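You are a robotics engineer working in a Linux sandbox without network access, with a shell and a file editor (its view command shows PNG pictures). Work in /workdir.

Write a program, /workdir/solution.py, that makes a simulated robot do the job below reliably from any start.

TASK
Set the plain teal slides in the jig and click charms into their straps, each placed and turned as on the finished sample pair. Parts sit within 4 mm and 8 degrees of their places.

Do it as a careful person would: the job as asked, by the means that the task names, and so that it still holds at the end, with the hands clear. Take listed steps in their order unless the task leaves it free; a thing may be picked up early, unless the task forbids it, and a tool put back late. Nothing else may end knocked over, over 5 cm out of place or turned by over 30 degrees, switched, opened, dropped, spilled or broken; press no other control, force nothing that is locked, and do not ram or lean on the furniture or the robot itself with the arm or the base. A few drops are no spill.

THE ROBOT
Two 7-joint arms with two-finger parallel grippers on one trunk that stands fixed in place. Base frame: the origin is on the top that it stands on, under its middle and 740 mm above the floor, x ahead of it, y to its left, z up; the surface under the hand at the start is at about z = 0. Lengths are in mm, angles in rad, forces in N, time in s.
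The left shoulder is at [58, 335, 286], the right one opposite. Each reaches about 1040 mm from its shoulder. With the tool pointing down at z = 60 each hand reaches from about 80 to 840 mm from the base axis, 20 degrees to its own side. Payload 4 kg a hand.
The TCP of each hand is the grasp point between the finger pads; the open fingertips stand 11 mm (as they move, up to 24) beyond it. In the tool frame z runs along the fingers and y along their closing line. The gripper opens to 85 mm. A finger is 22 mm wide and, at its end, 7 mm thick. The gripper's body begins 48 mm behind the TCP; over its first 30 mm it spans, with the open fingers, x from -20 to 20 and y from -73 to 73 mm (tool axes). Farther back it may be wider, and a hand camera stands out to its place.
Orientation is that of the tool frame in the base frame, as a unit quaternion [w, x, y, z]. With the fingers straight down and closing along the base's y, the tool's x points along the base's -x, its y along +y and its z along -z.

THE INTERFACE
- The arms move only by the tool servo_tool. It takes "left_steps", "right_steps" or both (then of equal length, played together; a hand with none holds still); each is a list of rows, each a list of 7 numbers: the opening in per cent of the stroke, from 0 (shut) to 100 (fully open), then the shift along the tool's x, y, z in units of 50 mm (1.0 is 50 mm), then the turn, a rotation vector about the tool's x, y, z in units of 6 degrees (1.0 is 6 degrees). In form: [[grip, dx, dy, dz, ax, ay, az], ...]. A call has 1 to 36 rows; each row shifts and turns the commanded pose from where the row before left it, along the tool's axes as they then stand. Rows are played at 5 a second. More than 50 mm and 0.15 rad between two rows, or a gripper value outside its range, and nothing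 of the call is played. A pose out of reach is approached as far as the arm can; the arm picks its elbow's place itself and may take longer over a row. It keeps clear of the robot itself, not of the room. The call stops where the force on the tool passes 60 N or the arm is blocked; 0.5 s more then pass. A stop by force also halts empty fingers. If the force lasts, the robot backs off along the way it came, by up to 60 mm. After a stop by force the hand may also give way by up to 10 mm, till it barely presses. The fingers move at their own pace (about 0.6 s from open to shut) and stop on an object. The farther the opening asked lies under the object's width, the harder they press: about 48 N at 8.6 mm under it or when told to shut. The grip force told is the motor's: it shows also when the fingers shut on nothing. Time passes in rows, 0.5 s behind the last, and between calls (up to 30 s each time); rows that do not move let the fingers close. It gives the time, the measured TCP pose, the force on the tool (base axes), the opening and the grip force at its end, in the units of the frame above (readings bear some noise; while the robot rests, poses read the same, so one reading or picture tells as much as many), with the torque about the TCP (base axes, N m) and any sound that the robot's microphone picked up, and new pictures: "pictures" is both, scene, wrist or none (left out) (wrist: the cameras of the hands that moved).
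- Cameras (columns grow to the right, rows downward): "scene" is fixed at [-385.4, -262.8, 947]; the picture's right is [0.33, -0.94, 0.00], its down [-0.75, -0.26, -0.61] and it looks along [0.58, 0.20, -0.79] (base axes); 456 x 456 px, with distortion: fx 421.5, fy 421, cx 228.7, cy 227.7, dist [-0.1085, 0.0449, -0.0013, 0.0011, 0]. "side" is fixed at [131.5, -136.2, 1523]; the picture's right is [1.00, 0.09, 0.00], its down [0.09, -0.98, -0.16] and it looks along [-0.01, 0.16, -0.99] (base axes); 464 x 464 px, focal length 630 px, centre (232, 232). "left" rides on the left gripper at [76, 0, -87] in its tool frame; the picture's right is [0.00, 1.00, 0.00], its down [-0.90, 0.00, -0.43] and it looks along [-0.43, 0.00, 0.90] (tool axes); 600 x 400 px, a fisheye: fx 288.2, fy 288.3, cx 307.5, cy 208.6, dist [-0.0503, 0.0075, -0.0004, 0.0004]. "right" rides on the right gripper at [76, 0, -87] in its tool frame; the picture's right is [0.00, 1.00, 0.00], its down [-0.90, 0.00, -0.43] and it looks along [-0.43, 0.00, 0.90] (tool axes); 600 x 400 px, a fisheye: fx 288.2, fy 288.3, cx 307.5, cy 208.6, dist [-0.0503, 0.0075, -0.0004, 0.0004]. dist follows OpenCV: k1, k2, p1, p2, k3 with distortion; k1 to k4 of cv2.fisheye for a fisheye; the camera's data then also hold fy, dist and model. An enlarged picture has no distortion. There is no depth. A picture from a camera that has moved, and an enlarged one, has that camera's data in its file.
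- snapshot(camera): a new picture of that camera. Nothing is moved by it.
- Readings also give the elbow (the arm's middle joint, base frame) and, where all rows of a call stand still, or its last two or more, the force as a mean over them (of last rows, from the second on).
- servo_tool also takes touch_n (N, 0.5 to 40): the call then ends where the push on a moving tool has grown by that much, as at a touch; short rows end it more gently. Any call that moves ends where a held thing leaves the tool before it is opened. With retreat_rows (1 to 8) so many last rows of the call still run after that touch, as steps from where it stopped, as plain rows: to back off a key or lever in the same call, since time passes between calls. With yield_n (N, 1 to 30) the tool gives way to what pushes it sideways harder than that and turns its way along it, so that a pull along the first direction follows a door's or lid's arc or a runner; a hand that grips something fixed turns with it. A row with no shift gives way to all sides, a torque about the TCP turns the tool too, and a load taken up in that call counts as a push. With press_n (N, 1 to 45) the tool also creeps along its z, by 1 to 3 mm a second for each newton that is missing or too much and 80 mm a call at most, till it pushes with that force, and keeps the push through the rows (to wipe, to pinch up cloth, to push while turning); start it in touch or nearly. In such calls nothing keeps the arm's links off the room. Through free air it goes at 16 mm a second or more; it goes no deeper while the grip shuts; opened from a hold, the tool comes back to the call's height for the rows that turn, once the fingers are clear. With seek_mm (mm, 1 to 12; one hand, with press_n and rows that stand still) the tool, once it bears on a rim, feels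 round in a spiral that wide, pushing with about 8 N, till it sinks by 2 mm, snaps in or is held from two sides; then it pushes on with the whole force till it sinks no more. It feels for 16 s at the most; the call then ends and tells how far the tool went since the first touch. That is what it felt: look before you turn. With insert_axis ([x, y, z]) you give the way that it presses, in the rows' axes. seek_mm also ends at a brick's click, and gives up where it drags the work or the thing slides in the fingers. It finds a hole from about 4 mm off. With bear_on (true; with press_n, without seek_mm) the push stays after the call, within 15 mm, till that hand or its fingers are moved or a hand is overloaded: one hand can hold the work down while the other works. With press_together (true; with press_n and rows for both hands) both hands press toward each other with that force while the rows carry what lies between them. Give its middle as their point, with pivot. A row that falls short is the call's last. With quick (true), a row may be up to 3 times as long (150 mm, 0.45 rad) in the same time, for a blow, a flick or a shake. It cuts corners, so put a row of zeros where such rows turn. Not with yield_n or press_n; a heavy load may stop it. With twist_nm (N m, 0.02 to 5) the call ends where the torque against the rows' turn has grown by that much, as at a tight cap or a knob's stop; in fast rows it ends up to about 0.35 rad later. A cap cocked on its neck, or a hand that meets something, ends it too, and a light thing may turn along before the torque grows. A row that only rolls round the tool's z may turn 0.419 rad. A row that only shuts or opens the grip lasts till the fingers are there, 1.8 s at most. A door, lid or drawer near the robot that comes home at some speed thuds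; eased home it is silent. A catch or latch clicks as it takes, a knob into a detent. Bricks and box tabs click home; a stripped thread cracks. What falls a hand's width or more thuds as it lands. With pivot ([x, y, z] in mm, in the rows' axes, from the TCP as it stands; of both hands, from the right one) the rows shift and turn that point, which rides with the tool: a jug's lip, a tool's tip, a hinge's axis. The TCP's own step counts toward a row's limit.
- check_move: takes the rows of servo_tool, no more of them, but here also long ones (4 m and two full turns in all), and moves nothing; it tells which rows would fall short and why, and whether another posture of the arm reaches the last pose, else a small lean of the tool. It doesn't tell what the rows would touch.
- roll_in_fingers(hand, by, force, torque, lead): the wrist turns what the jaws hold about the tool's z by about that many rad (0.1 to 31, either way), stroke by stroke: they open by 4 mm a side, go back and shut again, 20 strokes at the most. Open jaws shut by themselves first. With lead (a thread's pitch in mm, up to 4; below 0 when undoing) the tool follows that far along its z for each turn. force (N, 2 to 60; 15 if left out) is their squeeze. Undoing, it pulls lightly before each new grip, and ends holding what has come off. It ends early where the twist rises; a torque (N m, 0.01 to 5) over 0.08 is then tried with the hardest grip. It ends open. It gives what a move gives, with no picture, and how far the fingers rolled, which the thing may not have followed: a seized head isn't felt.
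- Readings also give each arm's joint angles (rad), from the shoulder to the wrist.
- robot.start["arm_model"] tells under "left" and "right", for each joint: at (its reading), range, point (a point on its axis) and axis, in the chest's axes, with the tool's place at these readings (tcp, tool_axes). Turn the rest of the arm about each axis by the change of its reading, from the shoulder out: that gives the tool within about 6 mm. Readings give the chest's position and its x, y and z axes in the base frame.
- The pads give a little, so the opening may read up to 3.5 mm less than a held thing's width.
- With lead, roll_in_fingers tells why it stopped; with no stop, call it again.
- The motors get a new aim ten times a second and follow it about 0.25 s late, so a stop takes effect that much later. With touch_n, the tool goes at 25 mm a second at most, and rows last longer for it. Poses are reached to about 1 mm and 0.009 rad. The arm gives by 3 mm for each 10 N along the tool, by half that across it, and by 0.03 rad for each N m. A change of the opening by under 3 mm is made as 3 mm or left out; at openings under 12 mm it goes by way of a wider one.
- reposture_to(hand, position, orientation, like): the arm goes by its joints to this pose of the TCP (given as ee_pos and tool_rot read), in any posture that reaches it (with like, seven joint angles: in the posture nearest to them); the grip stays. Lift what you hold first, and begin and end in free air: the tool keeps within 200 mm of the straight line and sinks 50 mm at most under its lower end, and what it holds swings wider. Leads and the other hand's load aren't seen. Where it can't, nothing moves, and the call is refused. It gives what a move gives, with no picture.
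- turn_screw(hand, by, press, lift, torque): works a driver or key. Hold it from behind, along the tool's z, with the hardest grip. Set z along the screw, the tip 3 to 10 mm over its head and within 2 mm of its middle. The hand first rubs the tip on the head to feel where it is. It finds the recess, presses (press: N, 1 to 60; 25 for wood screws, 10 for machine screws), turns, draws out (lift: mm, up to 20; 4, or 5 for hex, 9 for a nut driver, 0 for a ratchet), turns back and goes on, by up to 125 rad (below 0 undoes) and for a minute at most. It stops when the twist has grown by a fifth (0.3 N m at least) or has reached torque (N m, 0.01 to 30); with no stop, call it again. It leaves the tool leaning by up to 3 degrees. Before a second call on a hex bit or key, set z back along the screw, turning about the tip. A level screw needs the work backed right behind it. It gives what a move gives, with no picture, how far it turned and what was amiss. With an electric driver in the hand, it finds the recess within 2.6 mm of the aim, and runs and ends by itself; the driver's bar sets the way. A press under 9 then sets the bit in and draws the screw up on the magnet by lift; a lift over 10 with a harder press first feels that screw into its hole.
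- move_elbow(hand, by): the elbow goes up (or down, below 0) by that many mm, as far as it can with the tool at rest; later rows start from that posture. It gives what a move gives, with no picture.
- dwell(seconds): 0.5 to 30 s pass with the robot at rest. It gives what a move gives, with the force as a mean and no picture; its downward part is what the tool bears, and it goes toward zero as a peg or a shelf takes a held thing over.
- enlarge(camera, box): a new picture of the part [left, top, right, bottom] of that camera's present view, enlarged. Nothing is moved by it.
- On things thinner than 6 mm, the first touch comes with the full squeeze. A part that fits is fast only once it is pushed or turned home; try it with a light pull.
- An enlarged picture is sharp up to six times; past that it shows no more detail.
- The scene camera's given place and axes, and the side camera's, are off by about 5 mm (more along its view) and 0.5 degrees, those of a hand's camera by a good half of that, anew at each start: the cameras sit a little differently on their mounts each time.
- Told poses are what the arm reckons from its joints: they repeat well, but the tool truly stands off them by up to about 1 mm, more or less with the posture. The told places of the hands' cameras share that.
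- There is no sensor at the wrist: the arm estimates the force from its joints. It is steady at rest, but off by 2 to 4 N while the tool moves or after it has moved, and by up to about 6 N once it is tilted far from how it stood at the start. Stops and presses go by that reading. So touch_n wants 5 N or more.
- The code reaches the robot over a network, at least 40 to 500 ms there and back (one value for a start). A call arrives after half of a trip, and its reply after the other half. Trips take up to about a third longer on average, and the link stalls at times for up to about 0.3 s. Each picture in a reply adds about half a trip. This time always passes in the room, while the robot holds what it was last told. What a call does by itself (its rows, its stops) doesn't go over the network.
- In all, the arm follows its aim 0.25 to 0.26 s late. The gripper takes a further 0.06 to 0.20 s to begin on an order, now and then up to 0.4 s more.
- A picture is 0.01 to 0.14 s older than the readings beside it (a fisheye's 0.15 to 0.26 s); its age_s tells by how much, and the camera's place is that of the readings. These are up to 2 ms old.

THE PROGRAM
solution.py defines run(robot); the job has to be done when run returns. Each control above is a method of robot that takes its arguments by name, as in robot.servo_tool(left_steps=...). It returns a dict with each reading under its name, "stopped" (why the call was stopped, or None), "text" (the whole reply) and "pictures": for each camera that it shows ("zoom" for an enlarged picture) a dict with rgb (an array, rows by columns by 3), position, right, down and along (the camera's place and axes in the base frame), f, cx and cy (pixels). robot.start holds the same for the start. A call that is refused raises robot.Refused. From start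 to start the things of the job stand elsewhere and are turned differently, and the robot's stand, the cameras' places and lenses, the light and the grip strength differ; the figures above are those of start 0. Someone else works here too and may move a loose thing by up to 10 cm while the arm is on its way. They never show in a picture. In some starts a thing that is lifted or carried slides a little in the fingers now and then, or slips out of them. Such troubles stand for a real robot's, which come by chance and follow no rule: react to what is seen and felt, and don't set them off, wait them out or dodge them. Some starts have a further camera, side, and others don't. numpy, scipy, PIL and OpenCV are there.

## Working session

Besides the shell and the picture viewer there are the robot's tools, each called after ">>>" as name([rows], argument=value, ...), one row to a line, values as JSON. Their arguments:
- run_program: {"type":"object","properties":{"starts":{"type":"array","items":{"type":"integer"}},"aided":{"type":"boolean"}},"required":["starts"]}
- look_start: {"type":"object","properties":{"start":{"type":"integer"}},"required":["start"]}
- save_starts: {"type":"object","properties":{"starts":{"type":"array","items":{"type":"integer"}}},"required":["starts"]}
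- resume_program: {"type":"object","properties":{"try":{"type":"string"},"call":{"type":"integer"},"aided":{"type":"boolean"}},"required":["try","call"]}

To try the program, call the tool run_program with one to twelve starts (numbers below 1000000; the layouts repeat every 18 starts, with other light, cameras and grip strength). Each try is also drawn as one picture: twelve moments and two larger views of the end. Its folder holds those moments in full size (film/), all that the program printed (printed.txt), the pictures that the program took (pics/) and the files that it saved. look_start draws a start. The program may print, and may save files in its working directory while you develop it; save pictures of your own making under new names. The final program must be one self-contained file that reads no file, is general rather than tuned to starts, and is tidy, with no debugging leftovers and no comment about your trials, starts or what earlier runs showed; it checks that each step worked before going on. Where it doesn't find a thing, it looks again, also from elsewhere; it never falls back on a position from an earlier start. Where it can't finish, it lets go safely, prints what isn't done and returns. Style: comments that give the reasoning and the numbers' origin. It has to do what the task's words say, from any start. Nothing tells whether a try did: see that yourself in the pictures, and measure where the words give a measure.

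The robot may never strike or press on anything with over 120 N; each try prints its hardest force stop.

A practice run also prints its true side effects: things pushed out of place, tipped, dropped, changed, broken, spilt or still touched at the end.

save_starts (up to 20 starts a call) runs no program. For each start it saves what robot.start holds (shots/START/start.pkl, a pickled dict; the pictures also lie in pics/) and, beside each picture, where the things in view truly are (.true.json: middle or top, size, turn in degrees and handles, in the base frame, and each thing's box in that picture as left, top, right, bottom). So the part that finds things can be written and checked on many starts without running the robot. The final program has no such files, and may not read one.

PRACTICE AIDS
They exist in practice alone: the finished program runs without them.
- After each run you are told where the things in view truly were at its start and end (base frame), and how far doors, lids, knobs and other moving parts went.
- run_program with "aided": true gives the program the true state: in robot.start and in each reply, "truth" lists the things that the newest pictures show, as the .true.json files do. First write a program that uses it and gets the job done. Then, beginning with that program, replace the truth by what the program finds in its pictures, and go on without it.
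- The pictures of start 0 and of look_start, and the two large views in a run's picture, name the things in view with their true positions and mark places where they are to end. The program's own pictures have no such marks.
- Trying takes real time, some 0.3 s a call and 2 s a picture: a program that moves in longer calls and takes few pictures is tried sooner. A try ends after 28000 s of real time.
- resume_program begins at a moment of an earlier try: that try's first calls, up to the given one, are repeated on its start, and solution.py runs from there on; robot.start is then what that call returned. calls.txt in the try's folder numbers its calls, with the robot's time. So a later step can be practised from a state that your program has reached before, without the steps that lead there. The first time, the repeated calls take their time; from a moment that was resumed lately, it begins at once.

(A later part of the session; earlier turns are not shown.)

```bash
cd /workdir && cat dev/p3_vision.py dev/p5_things.py
```

```text
# ---------------------------------------------------------------------------------------------
# Pictures
# ---------------------------------------------------------------------------------------------

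def camera_pose(picture):
    axes = np.column_stack([picture[k] for k in ("right", "down", "along")])
    return pose_of(Rotation.from_matrix(axes).as_matrix(), picture["position"])


class View:
    """An enlarged (so undistorted) picture, with the pose of the camera that took it."""

    def __init__(self, picture, pose):
        self.rgb = cv2.GaussianBlur(picture["rgb"].astype(np.float32), (0, 0), 0.7)
        self.f, self.centre = picture["f"], np.array([picture["cx"], picture["cy"]]) - 0.5
        self.pose = pose

    @property
    def eye(self):
        return pos(self.pose)

    def pixel(self, points):
        local = (points - self.eye) @ rot(self.pose)
        return local[..., :2] / np.maximum(local[..., 2:], 1e-3) * self.f + self.centre

    def ray(self, pixel):
        return unit(rot(self.pose) @ np.r_[pixel - self.centre, self.f])

    def shows(self, points):
        uv = self.pixel(points)
        return np.all((uv > 2) & (uv < np.array(self.rgb.shape[1::-1]) - 3), -1)

    def colours(self, points):
        """The picture's colours at a two-dimensional array of points."""
        uv = self.pixel(points).astype(np.float32)
        return cv2.remap(self.rgb, uv[..., 0], uv[..., 1], cv2.INTER_LINEAR,
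                         borderMode=cv2.BORDER_REPLICATE)

    @cached_property
    def white(self):
        """The table's colour; in a wide view, that is most of what is light."""
        sound = self.rgb[self.rgb.max(2) < 250]     # burnt-out spots have lost their colour
        return np.median(sound[sound.min(1) >= np.percentile(sound.min(1), 60)], 0)

    def hsv(self, points, white=None):
        """Hue (-60 to 300 degrees), saturation and brightness; by default against the table."""
        rgb = self.colours(points) / (white or self.white) * self.shows(points)[..., None]
        hue, saturation, brightness = cv2.split(cv2.cvtColor(rgb.astype(np.float32), cv2.COLOR_RGB2HSV))
        return (hue + 60) % 360 - 60, saturation, brightness


class EdgeMap:
    """How near each spot of a picture is to an edge, for eight directions, in coarse cells."""

    BORDER = 12     # empty cells round it, so that shifted outlines stay inside

    def __init__(self, view, cell):
        self.view, self.cell = view, cell       # cell: in pixels
        fine = cv2.resize(view.rgb, None, fx=3 / cell, fy=3 / cell, interpolation=cv2.INTER_AREA)
        gx, gy = (cv2.Scharr(fine, cv2.CV_32F, *d) / 16 for d in ((1, 0), (0, 1)))
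        xx, xy, yy = (np.mean(a * b, 2) for a, b in ((gx, gx), (gx, gy), (gy, gy)))
        strength = np.hypot(xx - yy, 2 * xy)
        angle, strength = np.arctan2(2 * xy, xx - yy) + np.pi, strength / (strength + 9 ** 2)
        layers = []
        for k in range(8):
            layer = strength * np.maximum(np.cos(angle - k * np.pi / 4), 0) ** 2
            layer = cv2.GaussianBlur(cv2.dilate(layer, np.ones((3, 3))), (0, 0), 1.2)
            layers.append(np.pad(layer[1::3, 1::3], self.BORDER))
        self.layers = np.array(layers, np.float32)

    def match(self, points, directions, reach):
        """Slides each set of edges by up to reach cells; gives its best score and shift (px)."""
        uv = self.view.pixel(points)
        du, dv = np.moveaxis(self.view.pixel(points + directions) - uv, -1, 0)
        layer = np.round(np.arctan2(dv, du) * 8 / np.pi).astype(int) % 8
        width = 2 * reach + 1
        windows = sliding_window_view(self.layers, (width, width), (1, 2))
        corner = np.floor((uv + 0.5) / self.cell).astype(int) + self.BORDER - reach
        u, v = np.moveaxis(np.clip(corner, 0, np.array(windows.shape[2:0:-1]) - 1), -1, 0)
        total = sum(windows[layer[:, i], v[:, i], u[:, i]] for i in range(u.shape[1]))
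        total = total.reshape(len(points), -1) / u.shape[1]
        best = total.argmax(1)
        return total.max(1), (np.column_stack([best % width, best // width]) - reach) * self.cell


def meeting_point(views, pixels):
    """The point nearest to one ray from each view."""
    across = [np.eye(3) - np.outer(ray, ray) for ray in map(View.ray, views, pixels)]
    return np.linalg.solve(sum(across), sum(a @ view.eye for a, view in zip(across, views)))


def find_edges(view, points, directions, reach):
    """Looks across each expected edge for a step in colour, up to reach mm away.

    Returns the direction searched, the step's offset along it, and its contrast in grey levels.
    """
    across = unit(np.cross(points - view.eye, directions))
    pixel = np.median(norm(points - view.eye)) / view.f
    step = max(reach / 10, 0.7 * pixel)
    n = max(3, round(reach / step))
    s = np.arange(-n - 1, n + 2) * step
    line = points[:, None] + across[:, None] * s[:, None]
    profile = sum(view.colours(line + directions[:, None] * k * step) for k in (-1.5, 0, 1.5)) / 3
    contrast = norm(profile[:, 2:] - profile[:, :-2]) / 3 ** 0.5
    peak = (contrast[:, 1:-1] >= contrast[:, :-2]) & (contrast[:, 1:-1] >= contrast[:, 2:])
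    nearness = np.exp(-(s[2:-2] / (n * step)) ** 2)
    k = np.argmax(peak * contrast[:, 1:-1] / (contrast[:, 1:-1] + 15) * nearness, 1) + 1
    i = np.arange(len(points))
    a, b, c = contrast[i, k - 1], contrast[i, k], contrast[i, k + 1]
    offset = s[k + 1] + step * np.clip((c - a) / np.maximum(4 * b - 2 * a - 2 * c, 1e-6), -1, 1)
    return across, offset, b * peak[i, k - 1] * view.shows(points)


def fit_pose(edges, views, pose, reaches, doubt=(20, 1.0), prior=None):
    """Moves a pose until the thing's edges lie on those in the pictures.

    edges(view, pose) gives the edges that this view should show, in the thing's frame.  The
    search narrows by reaches (mm).  doubt is how far the prior pose may be off (mm, rad; one
    number each, or one per axis).  Returns the pose and the share of the edges that was found.
    """
    prior = pose if prior is None else prior
    stiffness = np.r_[np.ones(3) / np.square(doubt[0]), np.ones(3) / np.square(doubt[1])]
    share = 0.0
    for reach in reaches:
        rows, offsets, weights = [], [], []
        for view in views:
            e = edges(view, pose)
            if len(e) < 4:
                continue
            points = carry(pose, e[:, :3])
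            across, offset, contrast = find_edges(view, points, e[:, 3:] @ rot(pose).T, reach)
            rows.append(np.hstack([across, np.cross(points - pos(pose), across)]))
            offsets.append(offset)
            weights.append(contrast ** 2 / (contrast ** 2 + 5 ** 2))    # grain gives 1 to 3 levels
        if not rows:
            return pose, 0.0
        J, b, w0 = np.vstack(rows), np.concatenate(offsets), np.concatenate(weights)
        back = np.r_[pos(prior) - pos(pose), rotvec(rot(prior) @ rot(pose).T)]
        x = np.zeros(6)
        for scale in reach * np.array([0.8, 0.4, 0.3]):
            w = w0 / (1 + ((b - J @ x) / scale) ** 2) ** 2 / max(scale, 0.3) ** 2
            x = np.linalg.solve(J.T * w @ J + np.diag(stiffness), J.T @ (w * b) + stiffness * back)
        share = np.mean((w0 > 0.4) & (np.abs(b - J @ x) < reach / 2))
        pose = pose_of(from_rotvec(x[3:]) @ rot(pose), pos(pose) + x[:3])
    return pose, share


def mount_error(view, gap):
    """Where a hand's camera really sits, from how it sees its own pads; and how well they fit.

    The view has the camera's told pose in the tool frame.  That is off by some millimetres, most
    of all along the line of sight.
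    """
    edges, near = pad_edges(gap), EdgeMap(view, view.f / 130)
    offsets = grid(*[np.arange(-n, n + 0.1, step) for n, step in ((8, 0.8), (8, 0.8), (16, 2))])
    offsets = offsets @ rot(view.pose).T
    score = near.match(edges[::2, :3] + offsets[:, None], edges[::2, 3:], 0)[0]
    fits = [fit_pose(lambda *_: edges, [view], shift(*offset), (1, 0.6, 0.4, 0.4), (6, 0.008), np.eye(4))
            for offset in offsets[np.argsort(-score)[:12]]]
    pads, share = max(fits, key=lambda fit: fit[1])
    return inv(pads @ view.pose) @ view.pose, share


def likeness(view, pose, word, size):
    """How well the print round a pose's origin matches a word of that height and length; x is up.

    The right word gives about 0.8, anything else less than 0.4.
    """
    place = at_height(grid(np.arange(34, -34, -1) / 32, np.arange(84, -84, -1) / 128) * size, 0)
    ink = -view.colours(carry(pose, place).reshape(68, -1, 3))[..., 1]
    ink -= cv2.GaussianBlur(ink, (0, 0), 10)
    letters = cv2.putText(np.zeros((120, 500), np.uint8), word, (10, 90), 0, 3, 255, 11)
    x, y, w, h = cv2.boundingRect(letters)
    letters = cv2.resize(letters[y:y + h, x:x + w], (128, 32), interpolation=cv2.INTER_AREA)
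    return cv2.matchTemplate(ink, letters.astype(np.float32), cv2.TM_CCOEFF_NORMED).max()


def search_flat(edges, view, centre, z):
    """Tries a thing that stands level at height z at all turns near a point; the best fit first."""
    yaws = rad(np.arange(0, 360, 3))
    poses = flat_pose(*centre[:2], z, yaws)
    e, distance = edges(view, poses[0]), norm(view.eye - centre)
    near = EdgeMap(view, 3 * view.f / distance)
    score, by = near.match(carry(poses, e[:, :3]), carry(pose_of(rot(poses)), e[:, 3:]), 8)
    fits = []
    for _ in range(4):
        i = np.argmax(score)
        ray = view.ray(view.pixel(centre) + by[i])
        pose = moved(poses[i], view.eye + ray * (centre - view.eye)[2] / ray[2] - centre)
        fits.append(fit_pose(edges, [view], pose, (6, 4, 2.5, 1.5, 1.5), ((20, 20, 0.01), (1e-4, 1e-4, 0.2))))
        score[np.abs(wrap(yaws - yaws[i])) < rad(12)] = 0
    return sorted(fits, key=lambda fit: -fit[1])


def search_charm(shape, views, centre, upright=False):
    """Tries a shape in all attitudes within 8 mm of a point; gives the likeliest fits."""
    R, total, spots = shape.attitudes, 0, []
    if upright:
        R = turn(EZ, rad(np.arange(0, 360, 10)))
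    for view in views:
        e = shape.looks[np.argmax((view.eye - centre) @ R @ SIGHTS.T, 1)]
        near = EdgeMap(view, view.f / norm(view.eye - centre))
        score, by = near.match(carry(pose_of(R, centre), e[..., :3]), carry(pose_of(R), e[..., 3:]), 8)
        total, spots = total + score, spots + [by + view.pixel(centre)]
    fits = []
    for _ in range(2 if upright else 8):
        i = np.argmax(total)
        pose = pose_of(R[i], meeting_point(views, [spot[i] for spot in spots]) - R[i] @ MIDDLE)
        fits.append(fit_pose(shape.edges, views, pose, (2.5, 1.5, 1, 0.6)))
        total[np.einsum("nij,ij->n", R, R[i]) > 1 + 2 * np.cos(rad(25))] = 0
    return fits


# ---------------------------------------------------------------------------------------------
# The things of the job: their bulk, and the edges that they show
# ---------------------------------------------------------------------------------------------

MAT = 3.0       # thickness of the mat under the sample pair


def rectangle(x, y):
    return np.array([(x, y), (-x, y), (-x, -y), (x, -y)])


def rings(centres, radius):
    return edges_of([at_height(circle(radius), 0) + centre for centre in centres], 0.8)


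class Charm(Solid):
    STANDOFF = 32.0     # from this far back the camera sees it between the fingertips
    SQUEEZES = (0,)     # the openings that are asked for, until the fingers press firmly

    def __init__(self, shape, pose):
        super().__init__(pose, (-13, -13, -PEG), (13, 13, HEAD + EMBLEM))
        self.shape, self.skin = shape, shape.skin
        self.distance, self.edges = shape.distance, shape.edges
        self.name, self.snapped = f"{shape.name} charm", False


class Slide(Solid):
    FEET = {1: "LEFT", -1: "RIGHT"}     # by side: the sign of y in the jig's frame
    FOOTBED, LIP = 21.0, 28.0
    STANDOFF = 60.0     # the fingertips stop above the strap, wherever that may have been moved
    SQUEEZES = (66, 46)     # 2 mm under its waist; where the foam gives, 46 mm makes 7 to 12 N
    RINGS = rings(HOLES - EZ, HOLE_RADIUS)      # the holes' borders show a little under the top
    STRAP = edges_of([at_height([(x, -28), (x, 28)], STRAP_TOP - 1) for x in STRAP_ENDS], 2, closed=False)

    def __init__(self, pose, side=1, finished=False):
        super().__init__(pose, (-108, -44, 0), (108, 44, STRAP_TOP))
        self.side, self.finished, self.name = side, finished, f"{self.FEET[side].lower()} slide"
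        self.squash = 1.0       # a grip on the strap shortens it by this factor
        self.sole, heading = along(FOOT.border(SOLE) * (1, side), 3)
        self.outward = unit(heading[:, ::-1] * (side, -side))
        self.skin = np.vstack([at_height(self.sole[::4], z) for z in (0, self.LIP)])

    @property
    def leaning(self):
        """One picture may suggest a tilt of up to 4 degrees where there is none."""
        return self.pose[2, 2] < np.cos(rad(5))

    def distance(self, points):
        inward = FOOT.distance(points[:, :2] * (1, self.side)) - SOLE
        top = np.where(inward < -12, self.FOOTBED, self.LIP)
        strap = box_distance(points, (STRAP_ENDS[0], -44, 0), (STRAP_ENDS[1], 44, STRAP_TOP))
        return np.minimum(np.maximum(inward, points[:, 2] - top), strap)

    def edges(self, view, pose):
        """The sole's outline is its rounded lip, or its foot where the wall faces the camera."""
        eye = carry(inv(pose), view.eye[None])[0]
        facing = np.sum(self.outward * (eye[:2] - self.sole), 1) > 0
        sole = np.column_stack([self.sole, np.where(facing, 5, 23),
                                at_height(self.outward[:, ::-1] * (-1, 1), 0)])
        x_at_strap = sole[:, 0] + (eye[0] - sole[:, 0]) * (STRAP_TOP - sole[:, 2]) / (eye[2] - sole[:, 2])
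        spans = np.sort([sole[:, 0], x_at_strap], 0)
        shown = (spans[1] < STRAP_ENDS[0] - 5) | (spans[0] > STRAP_ENDS[1] + 5)
        holes = self.RINGS
        for socket in self.riders:
            holes = np.vstack([holes[norm(holes[:, :3] - pos(socket.places[0])) > 6], socket.face])
        e = np.vstack([holes, self.STRAP, sole[shown]])
        e[:, 0] += (1 - self.squash) * (np.mean(STRAP_ENDS) - e[:, 0])
        return e

    def read_foot(self, view):
        """The side, from the word printed across the heel; None if there is none."""
        heel = self.pose @ shift(-82.5, 0, self.FOOTBED)
        return next((side for side, word in self.FEET.items() if likeness(view, heel, word, (8, 32)) > 0.55), None)


class Jig(Solid):
    """A 9 mm board with a 5 mm rim round each pocket; x towards the toes."""

    TOP, RIM_TOP, RIM_WIDTH, POCKET = 9.0, 14.0, 7.0, 53.0

    def __init__(self, pose):
        super().__init__(pose, (-122, -120, 0), (122, 120, self.RIM_TOP))

    def rims(self, level):
        return [at_height((FOOT.border(level) + (0, self.POCKET)) * (1, side), self.RIM_TOP - 1)
                for side in Slide.FEET]

    def edges(self, *_):
        """The edges are bevelled, so they show a little inside the bulk."""
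        return edges_of([at_height(rectangle(121.3, 119.3), self.TOP), *self.rims(-0.7), *self.rims(-7.3)], 4)

    def pocket(self, side):
        """A slide's place; the rim leaves a little more room at the toes than at the heel."""
        return self.pose @ shift(-0.8, side * self.POCKET, self.TOP)

    def distance(self, points):
        xy = np.column_stack([points[:, 0], np.abs(points[:, 1]) - self.POCKET])
        rim = np.abs(FOOT.distance(xy) + self.RIM_WIDTH / 2) - self.RIM_WIDTH / 2
        return np.minimum(box_distance(points, self.low, (*self.high[:2], self.TOP)),
                          np.maximum(rim, points[:, 2] - self.RIM_TOP))


class Rack(Solid):
    """A block with ten holes, in which a charm stands upright."""

    TOP = 14.0
    HOLES = at_height(grid(np.arange(-100, 101, 50), (-25, 25)), TOP)
    RINGS = rings(HOLES, 3.6)

    def __init__(self, pose):
        super().__init__(pose, (-128, -55, 0), (128, 55, self.TOP))
        self.taken = np.zeros(len(self.HOLES), bool)    # holes that had a charm at first sight

    def edges(self, *_):
        return np.vstack([edges_of([at_height(rectangle(*self.high[:2]), self.TOP)], 4), self.RINGS])


class Sign(Solid):
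    """A card that leans back on two struts.  Its frame: origin under its word, x to the back."""

    WORD = pose_of(turn(EY, rad(-60)), (0, 0, 68))

    def __init__(self, pose):
        super().__init__(pose, (-42, -86, 0), (52, 86, 95))

    def distance(self, points):
        slopes = (points - (-42, 0, 0)) @ (-0.87, 0, 0.5), (points - (52, 0, 0)) @ (0.95, 0, 0.32)
        return np.maximum(super().distance(points), np.maximum(*slopes))

    def read(self, view):
        return likeness(view, self.pose @ self.WORD, "SAMPLE", (23, 130))
```

```bash
cd /workdir && cat dev/p4_motion.py
```

```text
# ---------------------------------------------------------------------------------------------
# The room and the arms.  The robot keeps clear of itself but not of the room, and it falls short
# without a word at a joint's limit, so every move is first tried on a model.
# ---------------------------------------------------------------------------------------------

class Trouble(Exception):
    """A step did not work."""


class NoWay(Trouble):
    """An arm can't get to a pose; nothing has gone wrong so far."""


class Solid:
    """Something to keep clear of: a box in its own frame, unless distance is overridden."""

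    riders = ()     # other solids that are fixed to it

    def __init__(self, pose, low, high):
        self.pose, self.low, self.high = pose, np.array(low, float), np.array(high, float)

    def distance(self, points):
        return box_distance(points, self.low, self.high)

    def distance_to(self, points, far=60.0):
        """Distance of points in the base frame; more than far is not reckoned."""
        middle = carry(self.pose, (self.low + self.high)[None] / 2)
        near = np.all(np.abs(points - middle) < np.abs(rot(self.pose)) @ (self.high - self.low) / 2 + far, 1)
        d = np.full(len(points), float(far))
        if near.any():
            d[near] = self.distance((points[near] - pos(self.pose)) @ rot(self.pose))
        return np.minimum(d, far)


class Rod(Solid):
    """An upright or leaning cylinder between two points."""

    def __init__(self, start, end, radius):
        axis = np.subtract(end, start, dtype=float)
        lean = turn(np.cross(EZ, axis) + 1e-6 * EX, np.arccos(unit(axis)[2]))
        super().__init__(pose_of(lean, start), (-radius, -radius, 0), (radius, radius, norm(axis)))

    def distance(self, points):
        radial = np.column_stack([norm(points[:, :2]), np.zeros(len(points)), points[:, 2]])
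        return box_distance(radial, self.low, self.high)


class Room:
    """All that stands on the table, whose top is at z = 0.

    What has not been looked at may be in the way.  So the hands keep above other work, except among
    the things that were found and where the table was seen to be bare; and the arms keep inside a
    fence round those things, short of any wall.
    """

    OTHER_WORK = 100.0      # a little over the sign, the tallest thing of this job
    BORDER = 60.0           # room taken to be free round what was found
    CELL = 10               # mm a cell on the map of the free table
    CELLS = np.moveaxis(np.mgrid[-400:1000:CELL, -1000:1000:CELL, :1], 0, -1)[:, :, 0]

    def __init__(self):
        self.solids = [Rod((0, 0, 0), (0, 0, 48), 56), Rod((0, 0, 0), (0, 0, 105), 42),    # post,
                       Solid(np.eye(4), (-115, -32, 70), (78, 32, 107)),                   # bracket
                       Rod((-6, 0, 100), (-144, 0, 731), 34)]                              # and mast
        self.found = np.array([[1e4, 1e4], [-1e4, -1e4]])       # low and high corner
        self.fence = np.array([[-300.0, -480], [640, 480]])     # the robot's own place
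        self.free = np.zeros(self.CELLS.shape[:2], np.float32)  # how far each cell is inside the free table

    @staticmethod
    def widen(corners, points):
        corners[:] = (np.minimum(corners[0], points[:, :2].min(0) - Room.BORDER),
                      np.maximum(corners[1], points[:, :2].max(0) + Room.BORDER))

    def set_free(self, cells):
        self.free = self.CELL * cv2.distanceTransform(np.uint8(cells | (self.free > 0)), cv2.DIST_L2, 0)

    def add(self, solid):
        self.solids.append(solid)
        for corners in (self.found, self.fence):
            self.widen(corners, carry(solid.pose, grid(*zip(solid.low, solid.high))))
        self.set_free(box_distance(self.CELLS[..., :2], *self.found) < 0)
        return solid

    def distance(self, points, without=(), far=50.0):
        """Distance of points from the nearest solid."""
        flat = np.asfortranarray(points.reshape(-1, 3))
        d = [solid.distance_to(flat, far) for solid in self.solids if solid not in without]
        return reduce(np.minimum, d).reshape(points.shape[:-1])

    def clearance(self, balls, without=(), enough=16.0):
        """The least room round each set of balls; a ball is [x, y, z, radius]."""
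        x, y, z, radius = np.moveaxis(balls, -1, 0)
        (x0, y0), (x1, y1) = self.fence
        cell = np.moveaxis((balls[..., :2] - self.CELLS[0, 0, :2]) / self.CELL + 0.5, -1, 0).astype(int)
        free = self.free.take(np.ravel_multi_index(cell, self.free.shape, mode="clip"))
        other_work = np.where(free > 0, np.maximum(free, z - self.OTHER_WORK), z - self.OTHER_WORK)
        solids = self.distance(balls[..., :3], without, enough + radius.max())
        return (reduce(np.minimum, (z, x - x0, x1 - x, y - y0, y1 - y, other_work, solids)) - radius).min(-1)


def carry_balls(T, balls):
    points = carry(T, balls[:, :3])
    return np.concatenate([points, np.broadcast_to(balls[:, 3:], points.shape[:-1] + (1,))], -1)


def gripper_distance(points, gap):
    """Distance of points in a tool's frame from its hand."""
    return np.min([Rod((0, 0, -230), (0, 0, -102), 40).distance_to(points, 200)]
                  + [box_distance(points, *box) for box in gripper_boxes(gap)], 0)


def euler_zyz(M):
    return (np.arctan2(M[:, 1, 2], M[:, 0, 2]), np.arccos(np.clip(M[:, 2, 2], -1, 1)),
            np.arctan2(M[:, 2, 1], -M[:, 2, 0]))


class Arm:
    """Kinematics of a ball-hinge-ball arm that points straight up when all joints read zero."""

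    def __init__(self, model, chest):
        self.at = np.array(model["at"])
        self.low, self.high = np.transpose(model["range"])
        # Tighter limits keep the ball joints from winding up; a stretched elbow is weak and inexact.
        self.low[1:5], self.high[[2, 4]] = (0, -1.8, 0.3, -2.2), (1.8, 2.2)
        self.axis = unit(np.array(model["axis"]) @ rot(chest).T)
        self.point = carry(chest, np.array(model["point"]))
        axes = Rotation.from_matrix(np.transpose(model["tool_axes"])).as_matrix()
        self.tool = chest @ pose_of(axes, model["tcp"])
        tool, axis, point = (x[0] for x in self.forward(np.zeros((1, 7))))
        self.upright, self.sign = rot(tool), np.sign(axis[range(7), [2, 1, 2, 1, 2, 1, 2]])
        self.shoulder = np.r_[point[0, :2], point[1, 2]]
        self.upper, self.fore, self.wrist = np.diff([*point[1::2, 2], tool[2, 3]])

    def forward(self, q):
        """For rows of joint angles: the tool's pose, the joints' axes and points on these."""
        R = turn(self.axis, q - self.at)
        T = pose_of(R, self.point - np.einsum("njab,jb->nja", R, self.point))
        for i in range(1, 7):
            T[:, i] = T[:, i - 1] @ T[:, i]
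        axes, points = (np.einsum("njab,jb->nja", rot(T), v) for v in (self.axis, self.point))
        return T[:, 6] @ self.tool, axes, points + pos(T)

    def settle(self, q, goals, steps):
        """Goes to the goals by the least joint motion, as the robot does between two rows.

        Also returns whether they were reached.
        """
        for _ in range(steps):
            tool, axes, points = self.forward(q)
            error = np.hstack([(pos(goals) - pos(tool)) / 300, rotvec(rot(goals) @ np.swapaxes(rot(tool), 1, 2))])
            J = np.concatenate([np.cross(axes, pos(tool)[:, None] - points) / 300, axes], 2)
            damped = np.swapaxes(J, 1, 2) @ J + 1e-4 * np.eye(6)
            q = q + (J @ np.linalg.solve(damped, error[..., None]))[..., 0]
        return q, np.abs(error).max(1) < 3e-3

    def slack(self, q):
        """How far (rad) the joints are from their limits."""
        return np.minimum(q - self.low, self.high - q).min(1)

    def posture(self, goals, twist=0.0):
        """Joint angles with the elbow at its highest place, and their slack.

        The wrist can make each turn in two ways.  It takes the one in which the forearm's twist is
        nearer to the given one.
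        """
        span = pos(goals) - goals[:, :3, 2] * self.wrist - self.shoulder
        d, u = norm(span), unit(span)
        out = unit(EZ - u * u[:, 2:])
        a, b = self.upper, self.fore
        rise = np.arccos(np.clip((a * a + d * d - b * b) / (2 * a * d), -1, 0.999))[:, None]
        bend = np.arccos(np.clip((d * d - a * a - b * b) / (2 * a * b), -1, 0.999))
        z, y = u * np.cos(rise) + out * np.sin(rise), np.cross(out, u)
        upper = np.stack([np.cross(y, z), y, z], 2)
        wrist = np.swapaxes(upper @ turn(EY, bend), 1, 2) @ rot(goals) @ self.upright.T
        azimuth = np.arctan2(u[:, 1], u[:, 0])
        q = np.column_stack([azimuth, np.arccos(u[:, 2]) - rise[:, 0], 0 * d, bend, *euler_zyz(wrist)]) * self.sign
        q, reached = self.settle(q, goals, 4)
        both = wrap(np.array([q, q * (1, 1, 1, 1, 1, -1, 1) + (0, 0, 0, 0, np.pi, 0, np.pi)]))
        slack = np.where(reached, [self.slack(way) for way in both], -1)
        pick = (np.abs(both[..., 4] - twist) + 9 * (slack < 0)).argmin(0), np.arange(len(q))
        return both[pick], slack[pick]

    def follow(self, q, path):
        """The present posture and those that the arm will take, as far as it can keep to a path."""
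        postures, least = [q], min(0.03, self.slack(q[None])[0] - 0.005)
        for goal in path:
            q, reached = self.settle(postures[-1][None], goal[None], 4)
            if not reached[0] or self.slack(q)[0] < least:
                break
            postures.append(q[0])
        return np.array(postures)

    def joints(self, q):
        """Where the shoulder, elbow, wrist and flange are."""
        tool, axes, _ = self.forward(q)
        elbow = self.shoulder + axes[:, 2] * self.sign[2] * self.upper
        wrist, flange = (pos(tool) - tool[:, :3, 2] * back for back in (self.wrist, 190))
        return np.stack([np.broadcast_to(self.shoulder, elbow.shape), elbow, wrist, flange], 1)

    def links(self, q):
        """Balls that cover the arm down to its flange; the links are about 100 mm thick."""
        joints = self.joints(q)
        s = np.linspace(0, 1, 8)[:, None, None, None]
        centres = np.swapaxes(joints[:, :-1] * (1 - s) + joints[:, 1:] * s, 0, 1)
        radii = np.broadcast_to(np.array([[60], [52], [48]]), centres.shape[:-1] + (1,))
        return np.concatenate([centres, radii], -1).reshape(len(q), -1, 4)


def between(start, goal, s):
    swing = from_rotvec(s * rotvec(rot(goal) @ rot(start).T))
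    return pose_of(swing @ rot(start), pos(start) + s * (pos(goal) - pos(start)))


def straight(start, goal, step):
    """Poses along a straight line, one per row; rows may take 50 mm and 0.15 rad at the most."""
    off = inv(start) @ goal
    n = max(1, int(np.ceil(max(norm(pos(off)) / step, norm(rotvec(rot(off))) / 0.1))))
    return between(start, goal, np.arange(1, n + 1)[:, None] / n)


def spaced(poses, step, twist):
    """A curved path cut into even rows."""
    swing = norm(rotvec(rot(poses[1:]) @ rot(inv(poses[:-1]))))
    run = np.r_[0, np.cumsum(np.maximum(norm(np.diff(pos(poses), axis=0)) / step, swing / twist) + 1e-6)]
    s = np.linspace(0, run[-1], int(np.ceil(run[-1])) + 1)[1:]
    places = np.column_stack([np.interp(s, run, c) for c in pos(poses).T])
    return pose_of(Slerp(run, Rotation.from_matrix(rot(poses)))(s).as_matrix(), places)


class Link:
    """The robot, its newest readings, and how many charms it has heard snap in and not pop out."""

    def __init__(self, robot):
        self.robot, self.state, self.snaps = robot, dict(robot.start), 0

    def call(self, control, **arguments):
        try:
            reply = getattr(self.robot, control)(**arguments)
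        except self.robot.Refused as refusal:
            raise Trouble(f"{control} was refused: {refusal}") from None
        self.state.update(reply)
        heard = " ".join(re.findall(r"heard:(.*)", reply["text"]))
        self.snaps += heard.count("snap") + heard.count("click") - heard.count("pop")
        return reply


class Hand(Solid):
    """One arm with its gripper and camera."""

    def __init__(self, link, room, name):
        self.link, self.room, self.name = link, room, name
        start = link.state
        chest = pose_of(Rotation.from_matrix(np.transpose(start["chest axes"])).as_matrix(),
                        start["chest position"])
        self.arm = Arm(start["arm_model"][name], chest)
        # Parked, the arm stands tall with the hand hanging down, so that the other can pass under it.
        self.berths = np.array([(0, 0.25, 0, 0.6, 0, 1.8, roll) for roll in np.arange(-2, 2.1, 0.5)])
        shoulder, elbow = self.arm.joints(self.berths)[0, :2]
        self.stand = [Rod(shoulder * (1, 1, 0), shoulder + 45 * EZ, 47), Rod(shoulder, elbow, 60)]
        self.low, self.high = np.array([(-56, -76, -230), (98, 76, 25)])
        self.aim, self.opening = self.pose, STROKE      # as last commanded
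        self.load, self.grasp = None, None      # what it holds, and that thing's pose in the tool
        self.width = 0.0                        # of that thing, between the fingers
        self.lens = link.call("snapshot", camera=name)["pictures"][name]
        self.mount = inv(self.pose) @ camera_pose(self.lens)
        self.mount_error, self.mount_fit = np.eye(4), 0.6   # a poorer fit could be chance
        room.solids += [self, *self.stand]
        room.widen(room.fence, np.vstack([carry(self.pose, gripper_skin(STROKE)[:, :3]),
                                          *(self.arm.joints(self.q[None])[0] + y * EY for y in (-30, 30))]))

    def read(self, what):
        return np.array(self.link.state[f"{self.name}_{what}"], float)

    @property
    def pose(self):
        return pose_of(Rotation.from_quat(np.roll(self.read("tool_rot"), -1)).as_matrix(),
                       self.read("ee_pos"))

    @property
    def q(self):
        return self.read("joint angles")

    @property
    def gap(self):
        return float(self.read("finger_gap"))

    @property
    def holding(self):
        """The motor's force also shows when the fingers have shut on nothing."""
        return self.gap > 2 and self.read("gripper_force") > 3

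    def distance(self, points):
        return gripper_distance(points, self.gap)

    def distance_to(self, points, far=60.0):
        balls = self.arm.links(self.q[None])[0]
        return np.minimum(super().distance_to(points, far), (cdist(points, balls[:, :3]) - balls[:, 3]).min(1))

    # ---- trying a move on the model

    @property
    def cargo(self):
        return (self.load, *self.load.riders) if self.load else ()

    def clearance(self, poses, without=()):
        """Room round the hand and its load at each of these poses."""
        balls = gripper_skin(round(self.gap))
        if self.load and self.load not in without:
            balls = np.vstack([balls, at_height(carry(self.grasp, self.load.skin), 0)])
        return self.room.clearance(carry_balls(poses, balls), (self, *self.cargo, *without))

    def arm_clearance(self, postures, without=()):
        return self.room.clearance(self.arm.links(postures), (self, *self.stand, *self.cargo, *without))

    def postures(self, goals, without=()):
        """For each goal the arm's posture, and its slack; that is -1 if the arm has no room."""
        q, slack = self.arm.posture(goals)
        return q, np.where(self.arm_clearance(q, without) > 10, slack, -1)

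    def rows(self, path):
        """A path as rows for servo_tool: steps from the commanded pose, in the tool's own axes."""
        poses = np.concatenate([[self.aim], path])
        steps = inv(poses[:-1]) @ poses[1:]
        return np.column_stack([np.full(len(path), 100 * self.opening / STROKE),
                                pos(steps) / 50, deg(rotvec(rot(steps))) / 6]).tolist()

    def foresee(self, path):
        """The postures on a path, as far as the arm can follow it clear of the room."""
        postures = self.arm.follow(self.q, path)
        room = self.arm_clearance(postures)
        return postures[1:np.argmax(np.r_[room < min(0, room[0] - 1), True])]

    def allowed(self, path):
        """Whether the robot itself finds nothing against a path."""
        rows = self.rows(path[::-(len(path) // 36 + 1)][::-1])
        return "fall short" not in self.link.call("check_move", **{f"{self.name}_steps": rows})["text"]

    def routes(self, goal, posture):
        """Paths to a pose on which the hand and its load stay clear, the lowest first.

        The tool turns as it would if the joints went evenly to the given posture, so that none
        of them is asked to pass its limit.  Near either end it may follow its own axis.
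        """
        start, s = self.aim, np.linspace(0, 1, 21)[:, None]
        swing = self.arm.forward(self.q + s * (posture - self.q))[0]
        swing[0], swing[-1] = start, goal
        margin = min(12, self.clearance(np.array([start, goal])).min() - 1)
        for back, floor in product((0, 70), (0, 60, 90, 130, 180, 260, 340)):
            ends = swing @ shift(0, 0, -back)
            for places in (pos(ends[0]) + s * (pos(ends[-1]) - pos(ends[0])), pos(ends)):
                if 0 < floor < places[:, 2].min():
                    continue
                lifted = pose_of(rot(swing), np.maximum(places, (-np.inf, -np.inf, floor)))
                poses = np.concatenate([[start, ends[0]], lifted, [ends[-1], goal]])
                if self.clearance(spaced(poses, 20, 0.1)).min() > margin:
                    yield spaced(poses, 40, 0.125)

    def leg(self, goal):
        """A whole path to a pose, or else the part of one that gets the joints nearest; or None."""
        parts, (posture,) = [], self.arm.posture(goal[None], self.q[4] / 2)[0]
        for path in self.routes(goal, posture):
            postures = self.foresee(path)
            if len(postures) == len(path) and self.allowed(path):
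                return path
            if n := len(postures) * 2 // 3:
                parts.append((norm(postures[n - 1] - posture), path[:n]))
        for left, part in sorted(parts, key=lambda item: item[0])[:4]:
            if left < norm(self.q - posture) - 0.15 and self.allowed(part):
                return part
        return None

    # ---- moving

    def play(self, path, rest=0, **options):
        """Takes the tool through poses, one per row, and returns why it stopped, if it did.

        Rows count from the commanded pose, which isn't told.  The tool comes to rest about half
        a millimetre beside it, differently each time, so one reading corrects it only in part.
        """
        rows, moves = self.rows([*path, *[path[-1]] * rest]), not np.allclose(path[-1], self.aim)
        for first in range(0, len(rows), 36):
            steps = {f"{self.name}_steps": rows[first:first + 36]}
            stopped = self.link.call("servo_tool", **steps, **options)["stopped"]
            if stopped:
                break
        if stopped or "press_n" in options or (moves and self.error(path[-1]) > 3):
            self.aim = self.pose
        elif moves:
            self.aim = between(path[-1], self.pose, 0.3)
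        if self.load:
            self.load.pose = self.pose @ self.grasp
            if self.gap < 2 or ("the held thing left" in str(stopped) and not self.holding):
                self.load = None
                raise Trouble(f"something slipped out of the {self.name} hand")
        return stopped

    def error(self, goal):
        """How far off a pose the tool is, in mm; a turn counts as at 50 mm from its axis."""
        off = inv(goal) @ self.pose
        return max(norm(pos(off)), 50 * norm(rotvec(rot(off))))

    def go_straight(self, goal, step=20.0):
        """A short move through free air."""
        stopped = self.play(straight(self.aim, goal, step), rest=1)
        if stopped or self.error(goal) > 5:
            raise Trouble(f"the {self.name} hand fell short ({stopped})")

    def feel_to(self, goal, force=8):
        """A slow move that ends at a touch; returns how far short of the goal that was.

        8 N is twice the error of the force reading on the move.
        """
        self.play(straight(self.aim, goal, 3), rest=1, touch_n=force)
        return self.error(goal)

    def set_opening(self, opening):
        """Foam that gives between the fingers can end the call early; then it is repeated."""
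        self.opening = float(np.clip(opening, 0, STROKE))
        if self.play(self.aim[None], rest=3):
            self.play(self.aim[None], rest=3)

    def let_go(self):
        self.load = None
        self.set_opening(max(self.width, self.gap) + SPARE)

    def raise_elbow(self):
        """Turning the tool makes the elbow drift aside; this brings it back on top."""
        top = self.arm.posture(self.pose[None])[0]
        drop = np.diff(self.arm.joints(np.vstack([self.q, top]))[:, 1, 2])[0]
        if drop > 8 and self.arm_clearance(top)[0] > 0:
            self.link.call("move_elbow", hand=self.name, by=float(drop))
            self.aim = self.pose

    def head_for(self, goal):
        """Goes to a pose, in several legs if the elbow would drift into something; False if stuck."""
        for _ in range(4):
            if (path := self.leg(goal)) is None:
                break
            stopped = self.play(path, rest=1)
            if stopped or self.error(path[-1]) > 6:
                raise Trouble(f"the {self.name} hand did not get there ({stopped})")
            self.raise_elbow()
            if np.allclose(path[-1], goal, atol=0.01):
                return True
        return False

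    def travel(self, goal):
        """Goes to a pose in free air; if need be, by way of an easy posture over the table."""
        (posture,), (slack,) = self.arm.posture(goal[None])
        if slack < 0.035 or self.arm_clearance(posture[None])[0] < 5:
            note("unreachable", pos(goal), goal[:3, 2], posture, slack, self.arm_clearance(posture[None]))
            raise NoWay(f"the {self.name} hand can't reach a pose")
        if self.head_for(goal):
            return
        halfway = (self.q + posture) / 2
        for bends, roll in product([(np.clip(halfway[0], 0.2, 0.9), 0.4, 0, 1.8, 0, 0.95),      # low, on the way
                                    (np.clip(self.q[0], 0.2, 1.3), 0.25, 0, 1.3, 0, 1.55)],     # high, on the spot
                                   np.clip([self.q[6], halfway[6], posture[6]], -2.3, 2.3)):
            easy = np.array([(*bends, roll)])
            tool = self.arm.forward(easy)[0]
            if min(self.clearance(tool), self.arm_clearance(easy)) > 10:
                if self.head_for(tool[0]) and self.head_for(goal):
                    return
        raise NoWay(f"the {self.name} hand finds no way")

    @property
    def parked(self):
        return norm(pos(self.pose) - pos(self.arm.forward(self.berths)[0][0])) < 20

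    def unwind(self, posture):
        """An arm may start with its shoulder turned over, which only a move by the joints undoes."""
        way = np.linspace(self.q, posture, 20)
        tools = self.arm.forward(way)[0]
        if min(self.clearance(tools).min(), self.arm_clearance(way).min()) > 5:
            self.link.call("reposture_to", hand=self.name, position=pos(tools[-1]).tolist(), like=posture.tolist(),
                           orientation=np.roll(Rotation.from_matrix(rot(tools[-1])).as_quat(), 1).tolist())
            self.aim = self.pose

    def park(self):
        cost = np.abs(self.berths[:, 6] - self.q[6]) + 0.9 * np.abs(self.berths[:, 6])
        for posture in self.berths[np.argsort(cost)[:4]]:
            with suppress(Trouble):
                if self.q[1] < 0:
                    self.unwind(posture)
                if not self.parked:
                    self.travel(self.arm.forward(posture[None])[0][0])

    # ---- seeing

    def enlarge(self, point, radius):
        """An enlarged picture of a ball that is given in the tool frame."""
        local = carry(inv(self.mount), point[None])[0]
        angle = np.arctan2(norm(local[:2]), local[2])
        bent = angle * np.polyval([*self.lens["dist"][::-1], 1], angle ** 2)
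        centre = unit(local[:2]) * bent * self.lens["f"] + (self.lens["cx"], self.lens["cy"])
        half = max(8, self.lens["f"] * np.arctan(radius / norm(local)))
        size = np.array(self.lens["rgb"].shape[1::-1])
        box = np.r_[np.clip(centre - half, 0, size - 16), np.clip(centre + half, 16, size)]
        return self.link.call("enlarge", camera=self.name,
                              box=[int(x) for x in box])["pictures"]["zoom"]

    def look(self, point, radius):
        picture = self.enlarge(carry(inv(self.pose), point[None])[0], radius)
        return View(picture, camera_pose(picture) @ self.mount_error)

    def viewpoints(self, point, radius, distance, others=()):
        """Tool poses that show a ball from that distance, the handiest first.

        They look from at least 27 degrees beside the other views, and keep the hand above whatever
        has not been found yet.  The fingers begin 14 degrees
        under the picture's middle, and the picture ends 36 degrees above it.
        """
        half = deg(np.arctan(radius / distance))
        offs = rad([-10] if half > 15 else [half - 31, -8, 16 - half])
        rays = turn(EX, -offs) @ EZ @ rot(self.mount).T
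        leans = [np.eye(3)] + [turn((*axis, 0), rad(lean)) for lean in (20, 40) for axis in circle(1, n=8)]
        yaws = turn(EZ, yaw_of(self.pose @ pose_of(DOWN)) + np.arange(12) * np.pi / 6)
        R = np.repeat((np.array(leans)[:, None] @ yaws @ DOWN).reshape(-1, 3, 3), len(rays), 0)
        sight = (R @ np.resize(rays, (len(R), 3))[..., None])[..., 0]
        poses = pose_of(R, point - sight * distance - R @ pos(self.mount))
        q, slack = self.postures(poses)
        cost = np.where(slack > 0.2, 0.5 * np.abs(q - self.q).sum(1) + 3 * np.arccos(-sight[:, 2]), np.inf)
        cost[carry(poses, gripper_boxes(STROKE)[:, 1])[..., 2].min(1) < Room.OTHER_WORK] = np.inf
        for view in others:
            cost[sight @ unit(point - view.eye) > np.cos(rad(27))] = np.inf
        for i in np.argsort(cost)[:np.isfinite(cost).sum()]:
            line = point - sight[i] * np.arange(radius + 20, distance, 12.0)[:, None]
            skin = carry_balls(poses[i], gripper_skin(STROKE))
            if (self.room.distance(line, (self,)).min() > 12 and self.clearance(poses[i]) > 13
                    and skin[:, 2].min() > Room.OTHER_WORK):
                yield poses[i]

    def inspect(self, point, radius, distance, others=()):
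        """Goes where a ball can be seen, and takes an enlarged picture of it."""
        if self.opening < STROKE and not self.load:
            self.set_opening(STROKE)
        for farther in (1, 1.35):
            for pose in islice(self.viewpoints(point, radius, distance * farther, others), 3):
                with suppress(Trouble):
                    self.travel(pose)
                    return self.look(point, radius)
        raise Trouble(f"the {self.name} hand finds no place to look from")

    def calibrate(self):
        """Finds where the camera really sits; True if that is beyond doubt.

        The pads' distance is known best when they are at their stop.
        """
        if self.gap < STROKE - 1:
            self.set_opening(STROKE)
        picture = self.enlarge(np.array([5, 0, -6.0]), 56)
        error, share = mount_error(View(picture, inv(self.pose) @ camera_pose(picture)), STROKE)
        if share > self.mount_fit:
            self.mount_error, self.mount_fit = error, share
        return share > 0.85
```

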